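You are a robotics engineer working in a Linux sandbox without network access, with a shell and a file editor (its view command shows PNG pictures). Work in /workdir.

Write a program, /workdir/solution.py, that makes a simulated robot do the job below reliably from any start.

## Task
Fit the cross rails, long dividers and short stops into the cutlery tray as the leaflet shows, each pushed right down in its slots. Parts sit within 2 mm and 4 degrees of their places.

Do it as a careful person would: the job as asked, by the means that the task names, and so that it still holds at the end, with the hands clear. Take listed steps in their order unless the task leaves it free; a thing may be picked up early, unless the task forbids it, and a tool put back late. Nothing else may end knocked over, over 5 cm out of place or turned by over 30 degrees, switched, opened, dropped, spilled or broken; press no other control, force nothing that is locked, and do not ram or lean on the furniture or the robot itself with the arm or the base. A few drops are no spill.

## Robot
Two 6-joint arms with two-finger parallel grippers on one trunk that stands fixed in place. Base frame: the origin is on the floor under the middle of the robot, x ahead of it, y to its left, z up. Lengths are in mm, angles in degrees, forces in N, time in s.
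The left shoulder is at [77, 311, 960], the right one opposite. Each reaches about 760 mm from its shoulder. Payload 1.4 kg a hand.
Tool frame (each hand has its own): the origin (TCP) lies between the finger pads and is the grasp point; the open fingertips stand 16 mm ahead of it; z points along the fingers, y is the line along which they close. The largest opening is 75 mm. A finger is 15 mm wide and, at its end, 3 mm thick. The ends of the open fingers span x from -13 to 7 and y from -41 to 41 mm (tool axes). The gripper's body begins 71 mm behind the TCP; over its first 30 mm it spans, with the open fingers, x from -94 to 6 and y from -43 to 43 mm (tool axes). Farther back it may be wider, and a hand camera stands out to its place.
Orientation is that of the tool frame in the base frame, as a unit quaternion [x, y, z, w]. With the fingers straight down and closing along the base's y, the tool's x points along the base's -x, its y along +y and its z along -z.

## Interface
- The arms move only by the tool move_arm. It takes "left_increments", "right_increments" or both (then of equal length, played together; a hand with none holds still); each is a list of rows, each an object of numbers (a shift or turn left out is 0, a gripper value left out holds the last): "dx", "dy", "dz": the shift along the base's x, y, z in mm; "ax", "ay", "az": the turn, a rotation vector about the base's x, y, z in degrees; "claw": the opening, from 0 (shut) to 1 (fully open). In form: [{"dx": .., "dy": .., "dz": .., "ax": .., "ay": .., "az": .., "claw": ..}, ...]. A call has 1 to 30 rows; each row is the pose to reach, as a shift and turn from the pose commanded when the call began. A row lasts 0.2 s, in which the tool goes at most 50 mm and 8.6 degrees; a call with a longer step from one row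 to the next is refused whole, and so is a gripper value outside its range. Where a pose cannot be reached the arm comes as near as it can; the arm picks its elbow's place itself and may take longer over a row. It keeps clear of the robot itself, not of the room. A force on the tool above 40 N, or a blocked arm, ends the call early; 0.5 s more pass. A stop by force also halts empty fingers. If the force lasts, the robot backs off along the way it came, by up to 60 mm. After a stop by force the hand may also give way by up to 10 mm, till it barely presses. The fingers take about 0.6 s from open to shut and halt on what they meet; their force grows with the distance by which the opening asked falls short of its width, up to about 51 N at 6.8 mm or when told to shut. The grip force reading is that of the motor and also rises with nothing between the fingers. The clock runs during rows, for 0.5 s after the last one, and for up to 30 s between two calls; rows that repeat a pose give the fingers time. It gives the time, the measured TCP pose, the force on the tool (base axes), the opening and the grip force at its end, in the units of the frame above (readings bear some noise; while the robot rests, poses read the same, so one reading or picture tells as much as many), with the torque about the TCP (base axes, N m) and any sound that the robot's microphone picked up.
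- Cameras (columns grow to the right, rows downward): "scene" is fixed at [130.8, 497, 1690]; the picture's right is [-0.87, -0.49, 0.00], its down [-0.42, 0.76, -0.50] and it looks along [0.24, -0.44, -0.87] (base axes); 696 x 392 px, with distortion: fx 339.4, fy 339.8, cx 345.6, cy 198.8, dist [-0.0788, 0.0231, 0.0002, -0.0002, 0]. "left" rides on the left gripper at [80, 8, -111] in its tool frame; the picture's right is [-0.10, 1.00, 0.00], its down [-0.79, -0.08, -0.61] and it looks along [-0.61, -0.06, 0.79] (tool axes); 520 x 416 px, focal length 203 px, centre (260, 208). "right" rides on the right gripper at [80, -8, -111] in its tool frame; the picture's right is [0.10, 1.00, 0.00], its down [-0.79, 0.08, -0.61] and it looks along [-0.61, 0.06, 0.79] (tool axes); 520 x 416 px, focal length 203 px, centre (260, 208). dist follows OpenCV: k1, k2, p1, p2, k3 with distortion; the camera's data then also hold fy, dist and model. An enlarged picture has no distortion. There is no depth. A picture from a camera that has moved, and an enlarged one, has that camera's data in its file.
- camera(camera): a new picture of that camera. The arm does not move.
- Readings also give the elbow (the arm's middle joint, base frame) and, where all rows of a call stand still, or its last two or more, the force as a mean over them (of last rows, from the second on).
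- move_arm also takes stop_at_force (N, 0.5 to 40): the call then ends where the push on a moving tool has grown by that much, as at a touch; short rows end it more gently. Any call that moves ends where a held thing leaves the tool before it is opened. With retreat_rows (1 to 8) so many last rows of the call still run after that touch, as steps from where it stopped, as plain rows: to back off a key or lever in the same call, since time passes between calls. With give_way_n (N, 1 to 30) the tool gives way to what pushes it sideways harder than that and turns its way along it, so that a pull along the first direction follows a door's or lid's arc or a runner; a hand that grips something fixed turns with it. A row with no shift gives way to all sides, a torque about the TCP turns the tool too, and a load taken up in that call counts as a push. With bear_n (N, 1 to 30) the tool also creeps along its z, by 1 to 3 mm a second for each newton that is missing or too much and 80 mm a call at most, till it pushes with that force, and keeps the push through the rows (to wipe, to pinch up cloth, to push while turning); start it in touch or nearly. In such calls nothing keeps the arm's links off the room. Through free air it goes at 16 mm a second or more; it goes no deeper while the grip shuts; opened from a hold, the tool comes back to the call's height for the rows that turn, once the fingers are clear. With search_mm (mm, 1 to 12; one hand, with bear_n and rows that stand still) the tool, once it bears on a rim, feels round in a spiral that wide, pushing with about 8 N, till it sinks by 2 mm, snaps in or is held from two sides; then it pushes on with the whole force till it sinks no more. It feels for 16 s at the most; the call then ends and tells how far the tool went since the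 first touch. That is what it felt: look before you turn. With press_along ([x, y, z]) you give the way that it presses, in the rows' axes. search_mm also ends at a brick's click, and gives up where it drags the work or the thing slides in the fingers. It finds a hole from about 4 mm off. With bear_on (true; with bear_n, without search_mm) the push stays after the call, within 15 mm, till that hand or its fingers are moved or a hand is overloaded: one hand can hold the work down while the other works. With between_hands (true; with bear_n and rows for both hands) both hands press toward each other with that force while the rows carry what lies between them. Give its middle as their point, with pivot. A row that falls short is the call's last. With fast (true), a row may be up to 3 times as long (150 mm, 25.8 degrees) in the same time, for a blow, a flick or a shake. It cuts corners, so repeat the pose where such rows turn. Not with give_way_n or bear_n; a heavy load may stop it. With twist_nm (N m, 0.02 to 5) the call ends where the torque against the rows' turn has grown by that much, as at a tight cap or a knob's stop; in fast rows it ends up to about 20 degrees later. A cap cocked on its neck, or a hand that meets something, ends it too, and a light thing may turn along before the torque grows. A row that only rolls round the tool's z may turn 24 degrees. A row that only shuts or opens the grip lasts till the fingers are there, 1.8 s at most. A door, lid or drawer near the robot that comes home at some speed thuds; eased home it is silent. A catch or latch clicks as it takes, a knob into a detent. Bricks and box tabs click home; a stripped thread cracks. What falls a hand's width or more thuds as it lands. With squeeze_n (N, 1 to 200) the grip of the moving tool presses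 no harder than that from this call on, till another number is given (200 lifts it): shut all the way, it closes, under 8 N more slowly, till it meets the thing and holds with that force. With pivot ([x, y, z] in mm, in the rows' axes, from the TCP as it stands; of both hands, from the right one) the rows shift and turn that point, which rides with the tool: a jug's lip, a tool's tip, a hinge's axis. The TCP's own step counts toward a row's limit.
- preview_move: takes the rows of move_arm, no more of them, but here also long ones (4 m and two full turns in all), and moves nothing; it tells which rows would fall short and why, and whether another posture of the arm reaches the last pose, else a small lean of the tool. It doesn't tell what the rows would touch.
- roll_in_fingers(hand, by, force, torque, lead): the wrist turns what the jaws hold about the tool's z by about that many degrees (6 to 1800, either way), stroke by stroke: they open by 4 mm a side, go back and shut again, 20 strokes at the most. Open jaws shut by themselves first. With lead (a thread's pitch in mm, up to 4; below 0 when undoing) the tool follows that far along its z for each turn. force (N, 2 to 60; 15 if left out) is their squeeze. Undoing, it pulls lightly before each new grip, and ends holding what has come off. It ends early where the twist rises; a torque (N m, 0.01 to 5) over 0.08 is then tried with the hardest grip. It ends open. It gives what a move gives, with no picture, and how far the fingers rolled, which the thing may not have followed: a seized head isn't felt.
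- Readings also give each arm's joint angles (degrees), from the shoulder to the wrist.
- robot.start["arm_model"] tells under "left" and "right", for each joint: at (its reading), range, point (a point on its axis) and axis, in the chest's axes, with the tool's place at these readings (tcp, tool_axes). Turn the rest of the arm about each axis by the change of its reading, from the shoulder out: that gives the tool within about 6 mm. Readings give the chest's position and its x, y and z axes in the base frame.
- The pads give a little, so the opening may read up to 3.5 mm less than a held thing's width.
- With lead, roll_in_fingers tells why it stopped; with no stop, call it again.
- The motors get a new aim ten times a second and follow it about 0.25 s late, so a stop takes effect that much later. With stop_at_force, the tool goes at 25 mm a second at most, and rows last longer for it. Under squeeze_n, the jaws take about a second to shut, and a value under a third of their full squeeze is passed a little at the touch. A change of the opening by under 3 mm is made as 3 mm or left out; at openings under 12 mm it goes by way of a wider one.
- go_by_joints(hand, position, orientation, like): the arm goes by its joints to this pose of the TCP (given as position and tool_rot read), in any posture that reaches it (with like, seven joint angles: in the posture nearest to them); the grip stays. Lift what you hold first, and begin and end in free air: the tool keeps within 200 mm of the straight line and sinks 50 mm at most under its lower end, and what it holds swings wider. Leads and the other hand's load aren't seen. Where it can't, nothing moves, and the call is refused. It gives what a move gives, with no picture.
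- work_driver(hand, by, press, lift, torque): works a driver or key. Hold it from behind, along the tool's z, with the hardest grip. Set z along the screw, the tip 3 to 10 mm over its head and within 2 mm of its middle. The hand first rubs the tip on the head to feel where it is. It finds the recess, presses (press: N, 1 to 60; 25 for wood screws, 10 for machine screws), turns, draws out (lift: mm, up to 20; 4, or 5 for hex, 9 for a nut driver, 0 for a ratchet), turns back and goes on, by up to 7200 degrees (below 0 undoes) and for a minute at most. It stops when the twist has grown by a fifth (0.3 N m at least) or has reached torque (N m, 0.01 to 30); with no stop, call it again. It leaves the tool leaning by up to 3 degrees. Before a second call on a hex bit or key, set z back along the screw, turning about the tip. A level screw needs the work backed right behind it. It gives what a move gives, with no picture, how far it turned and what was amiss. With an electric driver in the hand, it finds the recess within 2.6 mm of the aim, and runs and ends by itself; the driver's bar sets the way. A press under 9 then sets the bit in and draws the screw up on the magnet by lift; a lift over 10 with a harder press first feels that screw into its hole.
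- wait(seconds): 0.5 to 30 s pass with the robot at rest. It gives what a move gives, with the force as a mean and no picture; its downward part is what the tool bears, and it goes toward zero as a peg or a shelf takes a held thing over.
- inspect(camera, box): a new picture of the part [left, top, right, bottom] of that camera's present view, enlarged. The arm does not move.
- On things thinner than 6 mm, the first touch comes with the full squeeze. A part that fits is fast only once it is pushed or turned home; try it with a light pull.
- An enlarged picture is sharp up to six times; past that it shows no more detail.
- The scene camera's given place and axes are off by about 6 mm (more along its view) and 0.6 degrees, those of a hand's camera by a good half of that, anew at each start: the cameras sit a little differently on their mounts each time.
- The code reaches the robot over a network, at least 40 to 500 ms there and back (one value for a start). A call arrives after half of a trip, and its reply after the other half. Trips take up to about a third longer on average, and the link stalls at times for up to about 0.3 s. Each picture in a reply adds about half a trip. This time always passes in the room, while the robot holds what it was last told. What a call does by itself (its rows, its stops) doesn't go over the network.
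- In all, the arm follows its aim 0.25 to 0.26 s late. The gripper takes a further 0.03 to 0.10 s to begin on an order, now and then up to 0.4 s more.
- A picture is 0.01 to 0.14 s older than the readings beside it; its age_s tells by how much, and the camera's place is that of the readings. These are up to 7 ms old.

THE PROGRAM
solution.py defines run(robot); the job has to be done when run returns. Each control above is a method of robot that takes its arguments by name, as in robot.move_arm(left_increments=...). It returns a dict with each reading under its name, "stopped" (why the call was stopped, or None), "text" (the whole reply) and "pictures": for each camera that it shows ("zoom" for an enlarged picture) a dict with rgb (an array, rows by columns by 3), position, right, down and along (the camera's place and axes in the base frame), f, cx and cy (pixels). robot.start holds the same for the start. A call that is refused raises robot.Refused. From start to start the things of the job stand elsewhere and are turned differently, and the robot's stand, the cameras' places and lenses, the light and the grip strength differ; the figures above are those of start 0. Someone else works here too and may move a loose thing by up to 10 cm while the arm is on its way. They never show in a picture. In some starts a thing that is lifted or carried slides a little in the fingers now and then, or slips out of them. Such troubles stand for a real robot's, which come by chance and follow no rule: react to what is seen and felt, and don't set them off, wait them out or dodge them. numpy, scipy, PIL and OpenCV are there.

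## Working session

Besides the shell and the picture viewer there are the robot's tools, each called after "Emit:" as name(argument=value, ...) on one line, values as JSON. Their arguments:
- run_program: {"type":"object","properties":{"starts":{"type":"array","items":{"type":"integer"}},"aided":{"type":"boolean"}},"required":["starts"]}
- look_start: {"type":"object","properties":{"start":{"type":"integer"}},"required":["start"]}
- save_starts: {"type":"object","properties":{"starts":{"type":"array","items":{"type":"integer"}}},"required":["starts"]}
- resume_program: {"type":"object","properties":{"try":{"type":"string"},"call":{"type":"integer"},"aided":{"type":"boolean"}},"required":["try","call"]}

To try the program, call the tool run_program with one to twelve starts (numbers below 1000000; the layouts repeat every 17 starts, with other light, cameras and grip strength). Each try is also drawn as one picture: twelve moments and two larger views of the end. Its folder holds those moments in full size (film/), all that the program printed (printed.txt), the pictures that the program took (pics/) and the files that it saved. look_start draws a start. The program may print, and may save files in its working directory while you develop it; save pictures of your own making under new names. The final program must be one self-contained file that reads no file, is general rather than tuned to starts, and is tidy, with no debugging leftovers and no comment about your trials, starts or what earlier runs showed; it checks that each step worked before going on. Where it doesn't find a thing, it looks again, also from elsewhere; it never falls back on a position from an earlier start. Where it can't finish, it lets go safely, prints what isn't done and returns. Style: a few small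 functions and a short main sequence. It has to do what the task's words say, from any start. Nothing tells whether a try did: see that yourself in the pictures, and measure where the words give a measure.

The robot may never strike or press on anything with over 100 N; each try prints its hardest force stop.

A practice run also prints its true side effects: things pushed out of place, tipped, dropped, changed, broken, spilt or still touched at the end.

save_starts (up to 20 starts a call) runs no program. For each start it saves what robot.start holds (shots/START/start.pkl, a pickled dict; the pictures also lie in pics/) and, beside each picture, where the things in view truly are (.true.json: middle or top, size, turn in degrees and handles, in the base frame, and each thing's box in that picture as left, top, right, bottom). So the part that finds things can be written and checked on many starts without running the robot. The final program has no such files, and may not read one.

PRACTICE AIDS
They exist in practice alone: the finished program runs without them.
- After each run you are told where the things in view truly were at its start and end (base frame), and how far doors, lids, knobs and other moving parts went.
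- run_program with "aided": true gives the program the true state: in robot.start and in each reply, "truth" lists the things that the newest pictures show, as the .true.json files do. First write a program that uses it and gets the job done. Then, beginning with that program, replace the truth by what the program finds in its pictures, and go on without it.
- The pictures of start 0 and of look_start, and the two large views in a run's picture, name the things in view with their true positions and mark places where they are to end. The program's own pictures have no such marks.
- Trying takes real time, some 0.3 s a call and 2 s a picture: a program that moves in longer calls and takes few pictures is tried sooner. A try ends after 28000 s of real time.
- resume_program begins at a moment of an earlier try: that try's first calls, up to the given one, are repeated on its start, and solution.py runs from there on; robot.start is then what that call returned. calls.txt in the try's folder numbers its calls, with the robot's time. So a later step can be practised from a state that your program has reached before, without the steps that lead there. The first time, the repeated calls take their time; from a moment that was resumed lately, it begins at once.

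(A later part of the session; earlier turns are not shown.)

Emit:
run_program(starts=[5,1,13], aided=true)

```text
start 5: the program ran to its end; ended at 801 s after 504 calls; force stops 0; side effects: cutlery stop2 is still touched; picture: runs/011_start5/film.png
truly, at the start (base frame, mm): cutlery tray middle [445.0, 35.0, 768.0], turned -90.0 degrees; cross rail middle [445.0, -120.0, 756.0], turned 0.0 degrees; cross rail middle [445.0, -160.0, 756.0], turned 0.0 degrees; long divider middle [445.0, -200.0, 770.0], turned -90.0 degrees; long divider middle [445.0, -240.0, 770.0], turned -90.0 degrees; long divider middle [434.0, -307.0, 765.0], turned -87.0 degrees; short stop middle [363.0, 207.0, 770.0], turned -90.0 degrees; short stop middle [418.0, 207.0, 770.0], turned -90.0 degrees; short stop middle [473.0, 207.0, 770.0], turned -90.0 degrees; short stop middle [528.0, 207.0, 770.0], turned -90.0 degrees; brown mailer right inner wall middle [395.0, 334.0, 741.0], turned to 0.0 degrees (shut 90.0, open 0.0); brown mailer right wall top middle [395.0, 367.0, 741.0], turned to 0.0 degrees (shut 90.0, open 0.0); brown mailer right front ear middle [309.0, 410.0, 741.0], turned to -0.0 degrees (shut 90.0, open 0.0); brown mailer right outer wall middle [395.0, 401.0, 741.0], turned to -0.0 degrees (shut 90.0, open 0.0); brown mailer right back ear middle [481.0, 410.0, 741.0], turned to 0.0 degrees (shut 90.0, open 0.0)
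truly, at the end (base frame, mm): cutlery tray middle [445.0, 35.0, 768.0], turned -90.0 degrees; cross rail middle [355.0, 35.0, 757.0], turned 90.0 degrees; cross rail middle [435.0, 35.0, 757.0], turned 90.0 degrees; long divider middle [445.0, 87.0, 772.0], turned -90.0 degrees; long divider middle [444.0, 36.0, 771.0], turned -90.0 degrees; long divider middle [445.0, -16.0, 771.0], turned -90.0 degrees; short stop middle [363.0, 207.0, 770.0], turned -90.0 degrees; short stop middle [495.0, 62.0, 772.0], turned -90.0 degrees; short stop middle [480.0, 5.0, 838.0], turned -72.0 degrees; short stop middle [540.0, 112.0, 801.0], turned -87.0 degrees; cutlery tray leaflet middle [766.0, -9.0, 873.0], turned -76.0 degrees; brown mailer right lid wing middle [568.0, 421.0, 741.0], turned to 0.0 degrees (shut 90.0, open 0.0)
truly, parts that move: brown mailer right inner wall turns from 90 (shut) to 0 (open) degrees: 0 at the start, 0 to 0 on the way, 0 at the end; brown mailer right wall top turns from 90 (shut) to 0 (open) degrees: 0 at the start, 0 to 0 on the way, 0 at the end; brown mailer right front ear turns from 90 (shut) to 0 (open) degrees: -0 at the start, -0 to -0 on the way, -0 at the end; brown mailer right outer wall turns from 90 (shut) to 0 (open) degrees: -0 at the start, -0 to -0 on the way, -0 at the end; brown mailer right back ear turns from 90 (shut) to 0 (open) degrees: 0 at the start, 0 to 0 on the way, 0 at the end; brown mailer front wall turns from 90 (shut) to 0 (open) degrees: 0 at the start, 0 to 0 on the way, 0 at the end; brown mailer right lid wing turns from 90 (shut) to 0 (open) degrees: 0 at the start, 0 to 0 on the way, 0 at the end
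g share=0.88 moved=[ 0.7  3.2 -1.7 -0.   0.3  0.3]
[476] d383_part.jpg share=0.94 moved=[-0.3  0.1 -0.5  0.1 10.8  0.4]
[476] d384_part.jpg share=0.94 moved=[-0.3  0.1 -0.5  0.1 10.8  0.4]
[476] state x=9.12 y=[28.9 22.4] h=[71.3 55.9] roll=-14.99 F=[ 0.2 -0.9 -0.6] slip=[-8.6  0.1  0.8  0.1 10.8  0.4] err=[ 6.8  1.7  4.7 48. ]
[482] d385_eye.jpg share=0.91 moved=[-0.  -0.1  0.1 -0.   0.  -0. ]
[483] d386_eye.jpg share=0.85 moved=[-0.5 -5.9  1.3 -0.3 -0.1 -0.5]
[483] d387_part.jpg share=0.92 moved=[-2.3 -0.1 -1.   0.   0.1 -0.2]
[483] d388_part.jpg share=0.92 moved=[-2.3 -0.1 -1.   0.   0.1 -0.2]
[483] state x=9.58 y=[29.3 23.6] h=[60.3 48.8] roll=-14.82 F=[-1.7 -2.8  7.6] slip=[-2.4 -0.1 -1.   0.   0.1 -0.2] err=[ 3.4  1.6  5.1 52. ]
[489] d389_eye.jpg share=0.92 moved=[-0.  -0.1 -0.1  0.  -0.  -0. ]
[490] d390_eye.jpg share=0.83 moved=[ 1.2 -0.3  0.3 -0.2 -0.1  0.1]
[490] d391_part.jpg share=0.96 moved=[-0.  -0.1  0.  -0.1  0.   0.1]
[490] d392_part.jpg share=0.96 moved=[-0.  -0.1  0.  -0.1  0.   0.1]
[490] state x=6.17 y=[25.7 20.5] h=[57.3 44.9] roll=-15.49 F=[-1.7 -3.4  4.1] slip=[-0.  -0.1  0.  -0.1  0.   0.1] err=[ 3.4  1.5  4.5 51. ]
[496] d393_eye.jpg share=0.92 moved=[ 0.1 -0.   0.  -0.   0.  -0. ]
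[497] d394_eye.jpg share=0.86 moved=[ 0.4 -0.3 -0.2 -0.1 -0.1  0. ]
[497] d395_part.jpg share=1.0 moved=[-0.   0.1 -0.1  0.   0.2 -0.3]
[497] d396_part.jpg share=1.0 moved=[-0.   0.1 -0.1  0.   0.2 -0.3]
[497] state x=9.75 y=[35.1 29.2] h=[60.5 49.2] roll=-13.69 F=[-0.8 -1.8  3.7] slip=[-0.2  0.2 -0.1  0.   0.2 -0.3] err=[ 3.5  1.8  4.6 52. ]
[498] work offset=[ 0.  0. 50.  0.  0.  0.] push=[ 0  0 -3  0  0  0] shake=[0 0 0]
[500] d397_eye.jpg share=0.9 moved=[-0.1  0.   0.1 -0.  -0.  -0. ]
[501] d398_eye.jpg share=0.91 moved=[-2.6  3.8 -0.4  0.7  0.3  0. ]
[501] d399_part.jpg share=0.64 moved=[-4.  -0.1  1.2 -0.   6.7 -0.1]
[501] d400_part.jpg share=0.64 moved=[-4.  -0.1  1.2 -0.   6.7 -0.1]
[501] state x=-4.46 y=[48.8 39.2] h=[65.5 42.9] roll=-17.89 F=[-3.2  0.8  1.8] slip=[-9.2 -0.1  1.9 -0.   6.7 -0.1] err=[-1.3  2.8  7.6 47. ]
[503] d401_eye.jpg share=0.89 moved=[ 0.1  0.1  0.  -0.   0.   0. ]
[504] d402_eye.jpg share=0.9 moved=[ 1.7  2.5 -0.7  0.2  0.3  0.3]
[504] d403_part.jpg share=0.56 moved=[ 6.  -0.  -8.6 -0.2 12.8  0.2]
[504] d404_part.jpg share=0.56 moved=[ 6.  -0.  -8.6 -0.2 12.8  0.2]
[504] state x=-24.97 y=[61.1 45.2] h=[94.6 58.5] roll=-22.23 F=[-0.3  1.1 -0.4] slip=[-3.7 -0.2 -6.8 -0.2 12.8  0.2] err=[-4.1  0.1  0.8 43. ]
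RESULT False

start 1: the program ran to its end; ended at 524 s after 319 calls; force stops 0; side effects: none; picture: runs/011_start1/film.png
truly, at the start (base frame, mm): cutlery tray middle [345.0, -165.0, 768.0], turned -90.0 degrees; cross rail middle [345.0, -320.0, 756.0], turned 0.0 degrees; cross rail middle [345.0, -360.0, 756.0], turned 0.0 degrees; long divider middle [345.0, -400.0, 770.0], turned -90.0 degrees; long divider middle [345.0, -440.0, 770.0], turned -90.0 degrees; long divider middle [385.0, -504.0, 765.0], turned -89.0 degrees; short stop middle [263.0, 7.0, 770.0], turned -90.0 degrees; short stop middle [318.0, 7.0, 770.0], turned -90.0 degrees; short stop middle [373.0, 7.0, 770.0], turned -90.0 degrees; short stop middle [428.0, 7.0, 770.0], turned -90.0 degrees; brown mailer right inner wall middle [295.0, 134.0, 741.0], turned to 0.0 degrees (shut 90.0, open 0.0); brown mailer right wall top middle [295.0, 167.0, 741.0], turned to 0.0 degrees (shut 90.0, open 0.0); brown mailer right outer wall middle [295.0, 201.0, 741.0], turned to -0.0 degrees (shut 90.0, open 0.0); brown mailer right front ear middle [209.0, 210.0, 741.0], turned to -0.0 degrees (shut 90.0, open 0.0); brown mailer right back ear middle [381.0, 210.0, 741.0], turned to 0.0 degrees (shut 90.0, open 0.0); brown mailer right lid wing middle [468.0, 220.0, 741.0], turned to 0.0 degrees (shut 90.0, open 0.0)
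truly, at the end (base frame, mm): cutlery tray middle [345.0, -165.0, 768.0], turned -90.0 degrees; cross rail middle [254.0, -165.0, 757.0], turned 90.0 degrees; cross rail middle [334.0, -165.0, 757.0], turned 90.0 degrees; long divider middle [345.0, -113.0, 771.0], turned -90.0 degrees; long divider middle [344.0, -165.0, 771.0], turned -90.0 degrees; long divider middle [344.0, -217.0, 771.0], turned -90.0 degrees; short stop middle [263.0, 7.0, 770.0], turned -90.0 degrees; short stop middle [318.0, 7.0, 770.0], turned -90.0 degrees; short stop middle [373.0, 7.0, 770.0], turned -90.0 degrees; short stop middle [428.0, 7.0, 770.0], turned -90.0 degrees; brown mailer right inner wall middle [295.0, 134.0, 741.0], turned to 0.0 degrees (shut 90.0, open 0.0); brown mailer right wall top middle [295.0, 167.0, 741.0], turned to 0.0 degrees (shut 90.0, open 0.0); brown mailer right back ear middle [381.0, 210.0, 741.0], turned to 0.0 degrees (shut 90.0, open 0.0); brown mailer right lid wing middle [468.0, 220.0, 741.0], turned to 0.0 degrees (shut 90.0, open 0.0); brown mailer right outer wall middle [295.0, 201.0, 741.0], turned to -0.0 degrees (shut 90.0, open 0.0); brown mailer right front ear middle [209.0, 210.0, 741.0], turned to -0.0 degrees (shut 90.0, open 0.0)
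truly, parts that move: brown mailer right inner wall turns from 90 (shut) to 0 (open) degrees: 0 at the start, 0 to 0 on the way, 0 at the end; brown mailer right wall top turns from 90 (shut) to 0 (open) degrees: 0 at the start, 0 to 0 on the way, 0 at the end; brown mailer right outer wall turns from 90 (shut) to 0 (open) degrees: -0 at the start, -0 to -0 on the way, -0 at the end; brown mailer right front ear turns from 90 (shut) to 0 (open) degrees: -0 at the start, -0 to -0 on the way, -0 at the end; brown mailer right back ear turns from 90 (shut) to 0 (open) degrees: 0 at the start, 0 to 0 on the way, 0 at the end; brown mailer right lid wing turns from 90 (shut) to 0 (open) degrees: 0 at the start, 0 to 0 on the way, 0 at the end; brown mailer left outer wall turns from 90 (shut) to 0 (open) degrees: -0 at the start, -0 to -0 on the way, -0 at the end; brown mailer left inner wall turns from 90 (shut) to 0 (open) degrees: 0 at the start, 0 to 0 on the way, 0 at the end
g share=0.96 moved=[-0.   0.   0.1 -0.  -0.   0. ]
[291] d206_eye.jpg share=0.94 moved=[-1.5  0.3  1.6  0.1 -0.1 -0. ]
[291] d207_part.jpg share=0.08 moved=[ 0.  0.  0.  0. -0.  0.]
[291] d208_part.jpg share=0.08 moved=[ 0.  0.  0.  0. -0.  0.]
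[291] state x=-194.83 y=[56.6  5.9] h=[131.1 129. ] roll=0.55 F=[ 1.6 -0.6  0.5] slip=[ 0. -0.  0.  0.  0.  0.] err=[-391.9   18.6  131.     0. ]
[297] d209_eye.jpg share=0.95 moved=[ 0.  -0.1 -0.1  0.  -0.  -0. ]
[298] d210_eye.jpg share=0.95 moved=[ 0.8 -2.  -2.  -0.1  0.4 -0.2]
[298] d211_part.jpg share=0.12 moved=[ 0.  0.  0.  0. -0. -0.]
[298] d212_part.jpg share=0.12 moved=[ 0.  0.  0.  0. -0. -0.]
[298] state x=-60.13 y=[16.  3.] h=[98.7 98.3] roll=0.86 F=[-1.   0.2  0.1] slip=[ 0.  0.  0.  0. -0. -0.] err=[-257.8   -2.9   99.5    0. ]
[304] d213_eye.jpg share=0.95 moved=[-0.1  0.1  0.  -0.  -0.   0. ]
[305] d214_eye.jpg share=0.94 moved=[-0.2  0.2 -1.2  0.   0.2  0.3]
[305] d215_part.jpg share=0.25 moved=[ 0.  0. -0.  0.  0.  0.]
[305] d216_part.jpg share=0.25 moved=[ 0.  0. -0.  0.  0.  0.]
[305] state x=-57.51 y=[14.9  3. ] h=[100.6 100.3] roll=-0.05 F=[ 2.9 -1.3  1.1] slip=[ 0. -0.  0. -0. -0. -0.] err=[-255.2   -3.   101.5    0. ]
[311] d217_eye.jpg share=0.96 moved=[ 0.  -0.1 -0.1  0.   0.  -0. ]
[312] d218_eye.jpg share=0.94 moved=[-0.  -0.4  0.9  0.  -0.2 -0.3]
[312] d219_part.jpg share=0.1 moved=[-0.  0.  0.  0.  0.  0.]
[312] d220_part.jpg share=0.1 moved=[-0.  0.  0.  0.  0.  0.]
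[312] state x=-56.89 y=[12.7  1.4] h=[101.7 101.6] roll=-0.66 F=[ 0.1 -0.9  0. ] slip=[-0.  0.  0.  0.  0.  0.] err=[-254.6   -4.7  102.6    0. ]
[313] work offset=[ 0.  0. 50.  0.  0.  0.] push=[ 0  0 -3  0  0  0] shake=[0 0 0]
[315] d221_eye.jpg share=0.96 moved=[ 0. -0.  0.  0.  0. -0.]
[316] d222_eye.jpg share=0.95 moved=[ 0.5  1.8  0.4 -0.1 -0.2  0.3]
[316] d223_part.jpg share=0.22 moved=[-0.  0.  0.  0. -0. -0.]
[316] d224_part.jpg share=0.22 moved=[-0.  0.  0.  0. -0. -0.]
[316] state x=-80.25 y=[25.  -1.5] h=[103.3 102.5] roll=1.25 F=[ 0.1  1.1 -0.5] slip=[ 0.  0.  0. -0. -0.  0.] err=[-277.9   -0.8  103.9    0. ]
[318] d225_eye.jpg share=0.96 moved=[ 0.1 -0.   0.   0.   0.  -0. ]
[319] d226_eye.jpg share=0.91 moved=[-1.   0.5  1.   0.2 -0.2 -0.1]
[319] d227_part.jpg share=0.31 moved=[0. 0. 0. 0. 0. 0.]
[319] d228_part.jpg share=0.31 moved=[0. 0. 0. 0. 0. 0.]
[319] state x=-175.6 y=[49.5  2.6] h=[126.7 125.5] roll=1.02 F=[ 0.8 -0.2 -0.2] slip=[-0.  0.  0. -0. -0.  0.] err=[-373.2   13.5  127.     0. ]
RESULT False

start 13: the program ran to its end; ended at 870 s after 532 calls; force stops 0; side effects: none; picture: runs/011_start13/film.png
truly, at the start (base frame, mm): cutlery tray middle [396.0, 163.0, 768.0], turned -45.0 degrees; cross rail middle [506.0, 53.0, 756.0], turned 45.0 degrees; cross rail middle [534.0, 25.0, 756.0], turned 45.0 degrees; long divider middle [562.0, -3.0, 770.0], turned -45.0 degrees; long divider middle [590.0, -32.0, 770.0], turned -45.0 degrees; long divider middle [619.0, -60.0, 770.0], turned -45.0 degrees; short stop middle [216.0, 226.0, 770.0], turned -45.0 degrees; short stop middle [255.0, 265.0, 770.0], turned -45.0 degrees; short stop middle [294.0, 304.0, 770.0], turned -45.0 degrees; short stop middle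 [333.0, 343.0, 770.0], turned -45.0 degrees; brown mailer right inner wall middle [149.0, 339.0, 741.0], turned to 0.0 degrees (shut 90.0, open 0.0); brown mailer right outer wall middle [102.0, 386.0, 741.0], turned to -0.0 degrees (shut 90.0, open 0.0); brown mailer right back ear middle [156.0, 453.0, 741.0], turned to 0.0 degrees (shut 90.0, open 0.0); brown mailer right lid wing middle [210.0, 522.0, 741.0], turned to 0.0 degrees (shut 90.0, open 0.0); cutlery tray leaflet middle [619.0, 380.0, 873.0], turned -30.0 degrees; brown mailer back wall middle [79.0, 532.0, 741.0], turned to -0.0 degrees (shut 90.0, open 0.0)
truly, at the end (base frame, mm): cutlery tray middle [403.0, 164.0, 768.0], turned -43.0 degrees; cross rail middle [396.0, 156.0, 757.0], turned -43.0 degrees; cross rail middle [342.0, 97.0, 757.0], turned 137.0 degrees; long divider middle [365.0, 199.0, 771.0], turned -43.0 degrees; long divider middle [403.0, 164.0, 771.0], turned -43.0 degrees; long divider middle [440.0, 129.0, 771.0], turned -43.0 degrees; short stop middle [410.0, 286.0, 771.0], turned -43.0 degrees; short stop middle [418.0, 218.0, 772.0], turned -42.0 degrees; short stop middle [486.0, 217.0, 772.0], turned -44.0 degrees; short stop middle [493.0, 149.0, 772.0], turned -42.0 degrees; brown mailer right back ear middle [156.0, 453.0, 741.0], turned to 0.0 degrees (shut 90.0, open 0.0); brown mailer right lid wing middle [210.0, 522.0, 741.0], turned to 0.0 degrees (shut 90.0, open 0.0); brown mailer right inner wall middle [149.0, 339.0, 741.0], turned to 0.0 degrees (shut 90.0, open 0.0); brown mailer right outer wall middle [102.0, 386.0, 741.0], turned to -0.0 degrees (shut 90.0, open 0.0); brown mailer lid middle [139.0, 592.0, 741.0], turned to -0.0 degrees (shut 90.0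, open 0.0); brown mailer back wall middle [79.0, 532.0, 741.0], turned to -0.0 degrees (shut 90.0, open 0.0)
truly, parts that move: brown mailer right inner wall turns from 90 (shut) to 0 (open) degrees: 0 at the start, 0 to 0 on the way, 0 at the end; brown mailer right outer wall turns from 90 (shut) to 0 (open) degrees: -0 at the start, -0 to -0 on the way, -0 at the end; brown mailer right back ear turns from 90 (shut) to 0 (open) degrees: 0 at the start, 0 to 0 on the way, 0 at the end; brown mailer right lid wing turns from 90 (shut) to 0 (open) degrees: 0 at the start, 0 to 0 on the way, 0 at the end; brown mailer back wall turns from 90 (shut) to 0 (open) degrees: -0 at the start, -0 to -0 on the way, -0 at the end; brown mailer lid turns from 90 (shut) to 0 (open) degrees: -0 at the start, -0 to -0 on the way, -0 at the end; brown mailer right wall top turns from 90 (shut) to 0 (open) degrees: 0 at the start, 0 to 0 on the way, 0 at the end
0.1  0.4 -0.1  0.3  0.1 -0.2] err=[0.3 1.2 0.6 1. ]
[512] work offset=[ 0.  0. 50.  0.  0.  0.] push=[ 0  0 -3  0  0  0] shake=[0 0 0]
[514] d430_eye.jpg share=0.92 moved=[ 0.3 -0.4  0.2  0.   0.1  0. ]
[515] d431_eye.jpg share=0.86 moved=[ 0.7 -0.1  0.4 -0.  -0.1 -0.1]
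[515] d432_part.jpg share=0.83 moved=[ 0.  -0.1 -0.4 -0.2  0.2  0.2]
[515] d433_part.jpg share=0.83 moved=[ 0.  -0.1 -0.4 -0.2  0.2  0.2]
[515] state x=0.67 y=[1.4 1.3] h=[44.  44.2] roll=0.17 F=[-0.6  0.3  0. ] slip=[-0.1 -0.3 -0.3 -0.2  0.2  0.2] err=[0.1 1.  0.1 1. ]
[515] work offset=[ 0.  0. 23.  0.  0.  0.] push=[ 0  0 -3  0  0  0] shake=[0 0 0]
[517] d434_eye.jpg share=0.92 moved=[-0.  -0.1  0.2 -0.  -0.  -0. ]
[518] d435_eye.jpg share=0.83 moved=[ 0.2  0.1 -0.1 -0.1  0.1  0. ]
[518] d436_part.jpg share=0.62 moved=[-0.1  0.3  0.1  0.2  0.  -0.8]
[518] d437_part.jpg share=0.62 moved=[-0.1  0.3  0.1  0.2  0.  -0.8]
[518] state x=0.67 y=[2.6 1.6] h=[19.6 19.6] roll=0.43 F=[0.7 0.5 0.4] slip=[-0.1  0.6  0.1  0.2  0.  -0.8] err=[-0.6  0.9  0.6  1. ]
[518] work offset=[0. 0. 0. 0. 0. 0.] push=[ 0  0 -3  0  0  0] shake=[0 0 0]
[520] d438_eye.jpg share=0.92 moved=[-0.1  0.   0.1 -0.  -0.  -0. ]
[521] d439_eye.jpg share=0.87 moved=[-0.4  0.9 -7.8 -0.2 -0.   0.2]
[521] d440_part.jpg share=0.8 moved=[-1.3 -0.6  2.9 -0.1 -0.2 -0.3]
[521] d441_part.jpg share=0.8 moved=[-1.3 -0.6  2.9 -0.1 -0.2 -0.3]
[521] state x=-0.6 y=[0.9 0.1] h=[4.6 4.8] roll=0.09 F=[-1.   0.   1.5] slip=[-1.1 -0.7  2.9 -0.1 -0.2 -0.3] err=[-1.9  0.8  3.7  1. ]
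[521] work offset=[0. 0. 0. 0. 0. 0.] push=[ 0  0 -3  0  0  0] shake=[0 0 0]
[523] d442_eye.jpg share=0.93 moved=[-0.1  0.1  0.1 -0.  -0.1  0. ]
[524] d443_eye.jpg share=0.86 moved=[ 0.8 -0.1  7.5  0.   0.  -0.1]
[524] d444_part.jpg share=0.8 moved=[ 1.6 -0.2 -3.1 -0.1  0.9 -0. ]
[524] d445_part.jpg share=0.8 moved=[ 1.6 -0.2 -3.1 -0.1  0.9 -0. ]
[524] state x=0.33 y=[ 0.6 -0.2] h=[1.9 1.3] roll=0.02 F=[ 0.3 -0.1  0.6] slip=[ 0.8 -0.2 -3.  -0.1  0.9 -0. ] err=[-0.6  0.6  0.6  1. ]
[524] work offset=[0. 0. 0. 0. 0. 0.] push=[ 0  0 -8  0  0  0] shake=[0 0 0]
[526] d446_eye.jpg share=0.94 moved=[-0.2  0.1 -0.1  0.  -0.1 -0. ]
[527] d447_eye.jpg share=0.85 moved=[ 0.5  0.9  0.9 -0.1 -0.2 -0. ]
[527] d448_part.jpg share=0.81 moved=[-0.2  0.1  0.2 -0.  -0.6 -0.2]
[527] d449_part.jpg share=0.81 moved=[-0.2  0.1  0.2 -0.  -0.6 -0.2]
[527] state x=0.5 y=[0.5 0. ] h=[0.8 1.3] roll=0.24 F=[-1.1  0.9  6.2] slip=[ 0.3  0.1  0.1 -0.  -0.6 -0.2] err=[-0.2 -0.1  0.1  1. ]
RESULT True
```

```bash
cd /workdir/runs; for s in 5 1 13; do echo "######## $s"; grep -E "=====|RESULT|NOTE|fingers|miss|failed|no plan|post" 011_start$s/printed.txt | cut -c1-190; done
```

```text
######## 5
[4] fingers share=0.98 moved=[-1.7  0.4 -6.4  0.   0.  -0. ]
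[4] miss joints=[34.5 36.1 66.9 61.9 90.   0.3] miss=[0.1] offsets=[ 0.4 -0.1 -0.2 -0.7  1.4 -0.7] base=[-3.3  0.4 -0.3  0.  -0.  -0.2]
[6] fingers share=0.98 moved=[ 0.  -0.2  0.6  0.  -0.   0. ]
[6] miss joints=[ 18.9  17.   88.1  57.7  64.8 -50.5] miss=[0.7 0.9] offsets=[ 0.2 -0.  -0.4 -0.8  1.2 -1.7] base=[-7.2 -3.1 -0.3  0.2  0.1  0.5]
[8] fingers share=0.99 moved=[-0.  -0.2  0.7  0.  -0.   0. ]
[8] miss joints=[ 48.   15.1  90.   56.4 112.   50.6] miss=[1.  1.3 1.6] offsets=[ 0.7 -0.7 -0.1 -1.   1.2 -1. ] base=[-11.4   4.7  -0.3   0.4   0.5   0.4]
[10] fingers share=0.99 moved=[-0.   0.2 -0.5  0.   0.   0. ]
[10] miss joints=[ 33.6   3.7 105.   42.8  88.7   0.5] miss=[0.8 1.3 2.  1. ] offsets=[ 0.7 -0.6 -0.1 -1.1  1.2 -1.1] base=[-11.2   5.8   0.1   0.5   0.4   0.4]
[13] fingers share=0.99 moved=[-0.9  0.2 -0.9 -0.  -0.  -0. ]
[13] miss joints=[41.1 50.3 42.2 72.1 89.9  0.5] miss=[0.] offsets=[-0.2  0.3  0.  -0.3 -0.2  0.8] base=[-2.5  2.2 -0.2 -0.  -0.  -0.6]
[15] fingers share=0.97 moved=[ 0.1 -0.  -0.2 -0.  -0.  -0. ]
[15] miss joints=[ 27.9  26.1  75.   59.8  66.6 -50.3] miss=[0.7 0.7] offsets=[-0.2  0.4 -0.2 -0.3 -0.4  0.8] base=[-1.1 -0.6 -0.  -0.1 -0.1 -0.4]
[17] fingers share=1.0 moved=[ 0.  -0.  -0.1 -0.  -0.  -0. ]
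[17] miss joints=[ 54.1  25.1  75.7  59.8 113.2  47.4] miss=[0.7 0.7 0.6] offsets=[-0.2  0.1  0.6 -0.7 -0.5  1.1] base=[ 2.6 -4.6 -0.7 -0.2 -0.3 -0.1]
[19] fingers share=0.99 moved=[ 0.  -0.1  0.2 -0.  -0.  -0. ]
[19] miss joints=[41.3 12.7 94.3 43.3 90.2 -1. ] miss=[1.  0.5 0.7 1. ] offsets=[-0.2  0.2  0.7 -0.8 -0.6  1.1] base=[ 3.1 -5.9  0.  -0.3 -0.3 -0.1]
===== cross rail right cost 0.0 [-90.   0.] [-28.8   0.   23.    0.  180.    0. ] 32.0
[20] post tool=[ 314.9  269.6 1019. ] heading=-60.0 joints=[-12.7 -15.2 114.3  65.3  46.  -64.5] cost=5.94 options=27
[28] shut miss=[-0.2 -0.1  0.6  0.   0.1  0.1] w=9.1
RESULT True
===== cross rail right cost 2.6 [-10.   0.] [-27.8   0.   22.    0.  160.    0. ] 32.0
[57] post tool=[393.4 233.1 982.3] heading=-75.0 joints=[ -4.3   7.6 100.7  62.4  44.  -73.3] cost=5.22 options=27
[65] shut miss=[ 0.7  0.4  0.6  0.1  0.1 -0. ] w=9.1
RESULT True
===== long divider right cost 4.0 [ 0.  51.5] [-44.    0.   41.9   0.  150.    0. ] 28.0
[100] post tool=[ 311.3  265.9 1019. ] heading=-60.0 joints=[-12.6 -15.1 113.9  66.   45.7 -64.2] cost=8.82 options=26
[108] shut miss=[ 0.7 -0.6  0.4 -0.1 -0.2 -0. ] w=5.2
RESULT True
===== long divider right cost 2.3 [0. 0.] [-46.8   0.   43.5   0.  165.    0. ] 28.0
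[149] post tool=[ 313.7  262.9 1016.4] heading=-61.07 joints=[-11.8 -15.8 115.   64.5  45.7 -64. ] cost=4.31 options=27
[156] shut miss=[-0.1  0.4  0.3 -0.1 -0.2  0.1] w=5.2
RESULT True
===== long divider right cost 0.8 [  0.  -51.5] [-48.7   0.   43.9   0.  175.    0. ] 28.0
[181] post tool=[394.1 232.2 982.3] heading=-75.0 joints=[ -4.1   7.3 100.9  62.   44.1 -73. ] cost=3.46 options=27
[191] shut miss=[-0.   0.   0.8  0.   0.1 -0. ] w=5.2
RESULT True
===== short stop left cost 8.0 [95.  77.2] [   3.    -0.    44.3 -169.1    0.    61.6] 28.0
[225] post tool=[417.2 -56.8 988.7] heading=75.0 joints=[ 31.6  28.1  67.6  66.3  73.  -42. ] cost=3.05 options=26
[236] shut miss=[0.9 0.4 2.5 0.  0.2 0.2] w=4.9
RESULT True
===== short stop left cost 3.9 [50.  25.8] [   4.7   -0.    45.9 -173.9    0.    46.6] 28.0
[326] post tool=[ 440.9 -120.7  945.2] heading=90.0 joints=[ 14.3  25.   87.   55.   47.2 -71.8] cost=3.76 options=26
[336] shut miss=[-0.6 -0.3 -0.2  0.   0.1  0. ] w=4.9
RESULT True
===== short stop left cost 20.0 [ 95.  -25.8] [   3.    -0.    44.3 -169.1    0.    61.6] 28.0
[407] post tool=[ 444.5 -179.8  981.8] heading=90.0 joints=[  5.9  24.3  78.2  72.   46.1 -83.3] cost=6.14 options=27
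[415] shut miss=[ 0.1 -0.8  0.3  0.1 -0.1 -0.5] w=4.9
RESULT False
######## 1
[4] fingers share=0.98 moved=[-0.8  1.6 11.4 -0.  -0.  -0.1]
[4] miss joints=[58.5 31.4 79.4 39.2 90.1  0.7] miss=[0.1] offsets=[-0.7  0.4  1.1  3.1  1.5 -0.7] base=[ 7.9 -3.7  1.2  0.1  0.   0. ]
[6] fingers share=0.81 moved=[-0.  -0.2  0.4 -0.  -0.  -0. ]
[6] miss joints=[ 47.7  30.8  66.2  58.6  65.7 -46.8] miss=[1. 1.] offsets=[-0.5 -0.6  2.   3.2  2.   0.3] base=[13.   0.1 -1.   0.2 -0.1 -0.9]
[8] fingers share=0.93 moved=[ 0.1 -0.3  0.8 -0.  -0.  -0. ]
[8] miss joints=[59.8 17.9 86.5 41.  88.3  1. ] miss=[0.8 1.2 0.5] offsets=[-0.4 -0.7  2.   3.2  2.   0.4] base=[13.   1.2 -1.2  0.2 -0.  -0.9]
[10] fingers share=0.81 moved=[-0.1  0.1 -0.4 -0.  -0.  -0. ]
[10] miss joints=[ 52.2  37.1  68.2  47.6  67.3 -41.8] miss=[1.  1.3 0.6 0.8] offsets=[-0.3 -0.7  1.9  3.3  2.2  0.6] base=[13.4  2.2 -1.4  0.2 -0.  -1.1]
[13] fingers share=0.98 moved=[-5.4  0.5  6.2 -0.  -0.   0. ]
[13] miss joints=[25.4 24.1 85.8 69.7 89.8  0.1] miss=[0.] offsets=[ 0.2  0.1  0.4  1.2  0.1 -1. ] base=[ 4.8 -6.   0.5  0.   0.   0.7]
[15] fingers share=0.91 moved=[ 0.   0.1 -0.5 -0.  -0.   0. ]
[15] miss joints=[  8.    8.9 107.5  65.4  60.6 -96.5] miss=[1.  0.9] offsets=[-0.3 -0.   0.6  1.2 -0.1 -1.9] base=[ 8.2 -1.1 -0.4 -0.  -0.2  0.5]
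[18] fingers share=0.91 moved=[ 0.  -0.1  0.1 -0.   0.  -0. ]
[18] miss joints=[ 43.7  11.3 105.1  67.4 119.1 101.7] miss=[0.8 0.8 0.4] offsets=[-0.5  0.2  0.5  1.3 -0.3 -2.2] base=[ 9.9 -1.4 -0.9 -0.1 -0.3  0.4]
[21] fingers share=1.0 moved=[ 0.  -0.2  0.2 -0.  -0.   0. ]
[21] miss joints=[ 11.3 -10.9 128.1  42.1  66.5 -47.8] miss=[0.8 0.9 0.5 0.7] offsets=[-0.5  0.3  0.5  1.2 -0.3 -2.2] base=[ 9.5 -2.1 -0.5 -0.2 -0.2  0.3]
===== cross rail right cost 0.0 [-90.   0.] [-28.8   0.   23.    0.  180.    0. ] 32.0
[22] post tool=[ 275.2  110.8 1020.4] heading=-75.0 joints=[ 29.6 -24.5 120.   44.3  57.9 -35.3] cost=4.46 options=24
[29] shut miss=[-0.1  0.3 -0.7 -0.1  0.2 -0.1] w=9.2
RESULT True
===== cross rail right cost 0.0 [-10.   0.] [-28.8   0.   23.    0.  180.    0. ] 32.0
[57] post tool=[347.9  60.1 983.7] heading=-90.0 joints=[ 28.7   2.1 107.   40.3  49.9 -52. ] cost=4.36 options=24
[65] shut miss=[-0.6 -0.1  0.1  0.2 -0.2  0.1] w=9.0
RESULT True
===== long divider right cost 0.0 [ 0.  51.5] [-49.9   0.   44.    0.  180.    0. ] 28.0
[94] post tool=[ 272.1  112.  1020.4] heading=-75.0 joints=[ 30.  -24.5 120.6  44.   58.2 -35. ] cost=4.11 options=25
[102] shut miss=[-0.1  0.4 -0.2  0.3 -0.   0. ] w=5.3
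RESULT True
===== long divider right cost 0.0 [0. 0.] [-49.9   0.   44.    0.  180.    0. ] 28.0
[133] post tool=[288.   53.1 983.7] heading=-75.0 joints=[ 39.9 -14.3 123.3  27.2  64.3 -26.3] cost=3.48 options=24
[141] shut miss=[ 0.8  0.   0.7 -0.1  0.2  0.2] w=5.3
RESULT True
===== long divider right cost 0.0 [  0.  -51.5] [-49.9   0.   44.    0.  180.    0. ] 28.0
[170] post tool=[302.5  -5.  947. ] heading=-75.0 joints=[ 46.6  -2.  121.8  14.2  68.6 -20.8] cost=2.89 options=24
[178] shut miss=[ 0.5  0.5  0.5 -0.   0.2  0. ] w=5.3
RESULT True
===== short stop right cost 0.0 [95.  77.2] [ -8.1   0.   48.    0.  180.    0. ] 28.0
[206] post tool=[402.3  53.9 983.7] heading=-105.0 joints=[ 24.1  22.4  80.5  63.   43.6 -76.7] cost=23.6 options=25
pick failed
===== short stop right cost 0.0 [50.  25.8] [ -8.1   0.   48.    0.  180.    0. ] 28.0
[211] post tool=[342.6   2.6 947. ] heading=-90.0 joints=[ 37.4   7.6 109.3  26.6  53.9 -42.4] cost=25.65 options=25
pick failed
===== short stop right cost 0.0 [ 95.  -25.8] [ -8.1   0.   48.    0.  180.    0. ] 28.0
[217] post tool=[377.6 -32.  973.3] heading=-105.0 joints=[ 40.   28.   71.8  58.6  56.6 -60. ] cost=24.43 options=25
[228] shut miss=[ 66.8  36.9 -57.9   0.5   0.1  24.1] w=0.0
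RESULT False
######## 13
[4] fingers share=0.98 moved=[-1.2 -1.5 -4.7 -0.  -0.  -0. ]
[4] miss joints=[22.2 35.2 69.3 75.1 89.8  0.1] miss=[0.1] offsets=[ 0.8 -0.1 -0.  -0.5 -1.4 -2.2] base=[-0.6 12.8 -0.3 -0.1  0.  -0.8]
[6] fingers share=0.86 moved=[-0.  -0.2  0.2 -0.  -0.  -0. ]
[6] miss joints=[  7.5  19.9  93.9  68.3  61.9 -91.3] miss=[0.8 0.9] offsets=[-0.  -0.  -0.3 -0.6 -1.4 -4.4] base=[-3.5  1.8 -0.1  0.1  0.2  0.5]
[9] fingers share=1.0 moved=[-0.  -0.1  0.   0.  -0.  -0. ]
[9] miss joints=[ 37.8  22.3  91.3  70.5 121.1 100.1] miss=[1.  0.8 0.7] offsets=[ 0.1 -0.  -0.1 -0.9 -1.6 -4.1] base=[-2.9  6.5 -0.1  0.3  0.1  0.3]
[11] fingers share=0.96 moved=[ 0.1  0.   0.2  0.  -0.  -0. ]
[11] miss joints=[ 22.9  -7.3 127.   30.9  91.9   4.8] miss=[0.8 0.9 0.8 1.3] offsets=[ 0.1 -0.   0.2 -1.1 -1.8 -4.1] base=[-2.2  9.2  0.3  0.4  0.1  0.3]
[14] fingers share=0.99 moved=[ 6.   1.   3.5  0.  -0.  -0. ]
[14] miss joints=[54.1 38.  68.7 43.  90.   0.6] miss=[0.1] offsets=[-0.1  0.   0.4  1.5  2.3 -0.9] base=[ 1.4  5.2  0.6 -0.1 -0.1  0.1]
[16] fingers share=0.95 moved=[ 0.   0.1 -0.3  0.   0.  -0. ]
[16] miss joints=[ 42.1  39.4  53.6  65.1  64.9 -47. ] miss=[1.4 1.2] offsets=[ 0.1 -0.4  0.8  1.3  2.7 -0.7] base=[ 1.4  1.  -0.2 -0.3  0.   0.3]
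[18] fingers share=1.0 moved=[ 0.   0.2 -0.3  0.  -0.  -0. ]
[18] miss joints=[ 61.1  47.9  50.9  57.7 108.8  43.8] miss=[0.7 1.9 2.1] offsets=[ 0.2 -0.7  0.8  1.1  2.3 -0.6] base=[-0.7 -4.7 -0.9 -0.6  0.2  0.1]
[20] fingers share=0.98 moved=[-0.  -0.2  0.7  0.  -0.  -0. ]
[20] miss joints=[53.7 24.9 78.1 45.3 87.6  0.9] miss=[0.7 1.8 2.  0.7] offsets=[ 0.2 -0.6  0.7  1.1  2.2 -0.7] base=[-0.8 -4.8 -0.6 -0.6  0.2  0.1]
===== cross rail right cost 2.9 [-90.   0.] [-27.8   0.   22.    0.  160.    0. ] 32.0
[21] post tool=[322.2 293.4 947.4] heading=-60.0 joints=[-16.6 -11.2 127.   52.3  47.8 -67.5] cost=5.51 options=12
[32] shut miss=[ 2.4  0.2  2.5 -0.2  0.3 -0.1] w=9.1
RESULT True
===== cross rail left cost 0.3 [-10.   0.] [  28.8   -0.    23.  -180.     0.     0. ] 32.0
[66] post tool=[ 335.2 -104.7 1018.6] heading=75.0 joints=[ 21.8  -7.7 109.   46.9  52.8 -42.1] cost=10.82 options=24
[79] shut miss=[ 0.9  0.   1.7 -0.1  0.2 -0.1] w=9.2
RESULT True
===== long divider right cost 3.8 [ 0.  51.5] [-44.    0.   41.9   0.  150.    0. ] 28.0
[114] post tool=[291.6 347.5 983.9] heading=-60.0 joints=[-31.6  -9.5 117.   75.2  46.4 -88.4] cost=10.45 options=12
[122] shut miss=[ 0.5 -0.4  0.7  0.2 -0.2 -0. ] w=5.3
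RESULT True
===== long divider right cost 3.2 [0. 0.] [-45.    0.   42.5   0.  155.    0. ] 28.0
[164] post tool=[289.  348.4 983. ] heading=-60.13 joints=[-32.1  -9.3 116.7  76.1  46.5 -89.3] cost=4.5 options=12
[172] shut miss=[-0.1 -0.3  0.9 -0.2 -0.2  0. ] w=5.2
RESULT True
===== long divider right cost 3.1 [  0.  -51.5] [-45.    0.   42.5   0.  155.    0. ] 28.0
[208] post tool=[321.  296.  947.4] heading=-60.0 joints=[-16.4 -10.9 126.4  52.8  48.5 -67.3] cost=4.23 options=12
[217] shut miss=[-1.2 -0.7  0.1 -0.1 -0.1  0.1] w=5.3
RESULT True
===== short stop left cost 0.0 [95.  77.2] [   8.1   -0.    48.  -180.     0.     0. ] 28.0
[248] post tool=[444.4  14.1 945.6] heading=105.0 joints=[ 28.8  39.7  63.3  61.8  44.5 -69.5] cost=5.51 options=26
[255] shut miss=[-0.3 -0.1 -0.5 -0.3  0.2  0.3] w=5.0
RESULT True
===== short stop left cost 0.0 [50.  25.8] [   8.1   -0.    48.  -180.     0.     0. ] 28.0
[315] post tool=[356.8  12.3 945.6] heading=75.0 joints=[ 38.8   9.5 109.5  20.3  62.8 -26. ] cost=7.96 options=26
[323] shut miss=[ 0.5  0.3  0.7 -0.2  0.1  0.3] w=5.0
RESULT True
===== short stop left cost 0.6 [ 95.  -25.8] [   8.1   -0.    48.  -180.     0.     0. ] 28.0
[359] post tool=[358.4  12.8 945.6] heading=75.0 joints=[ 38.7   9.5 109.9  19.5  62.8 -26.1] cost=7.31 options=26
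[367] shut miss=[ 0.6  0.3  0.5 -0.1  0.2  0. ] w=5.2
RESULT True
===== short stop left cost 1.3 [ 50.  -77.2] [   6.8   -0.    47.8 -179.3    0.    15.7] 28.0
[415] post tool=[291.6 -26.1 982.1] heading=60.0 joints=[ 45.7 -11.6 123.   22.6  77.7  -9.1] cost=7.41 options=26
[426] shut miss=[-0.1  0.1  1.   0.1  0.  -0.3] w=5.2
RESULT True
```

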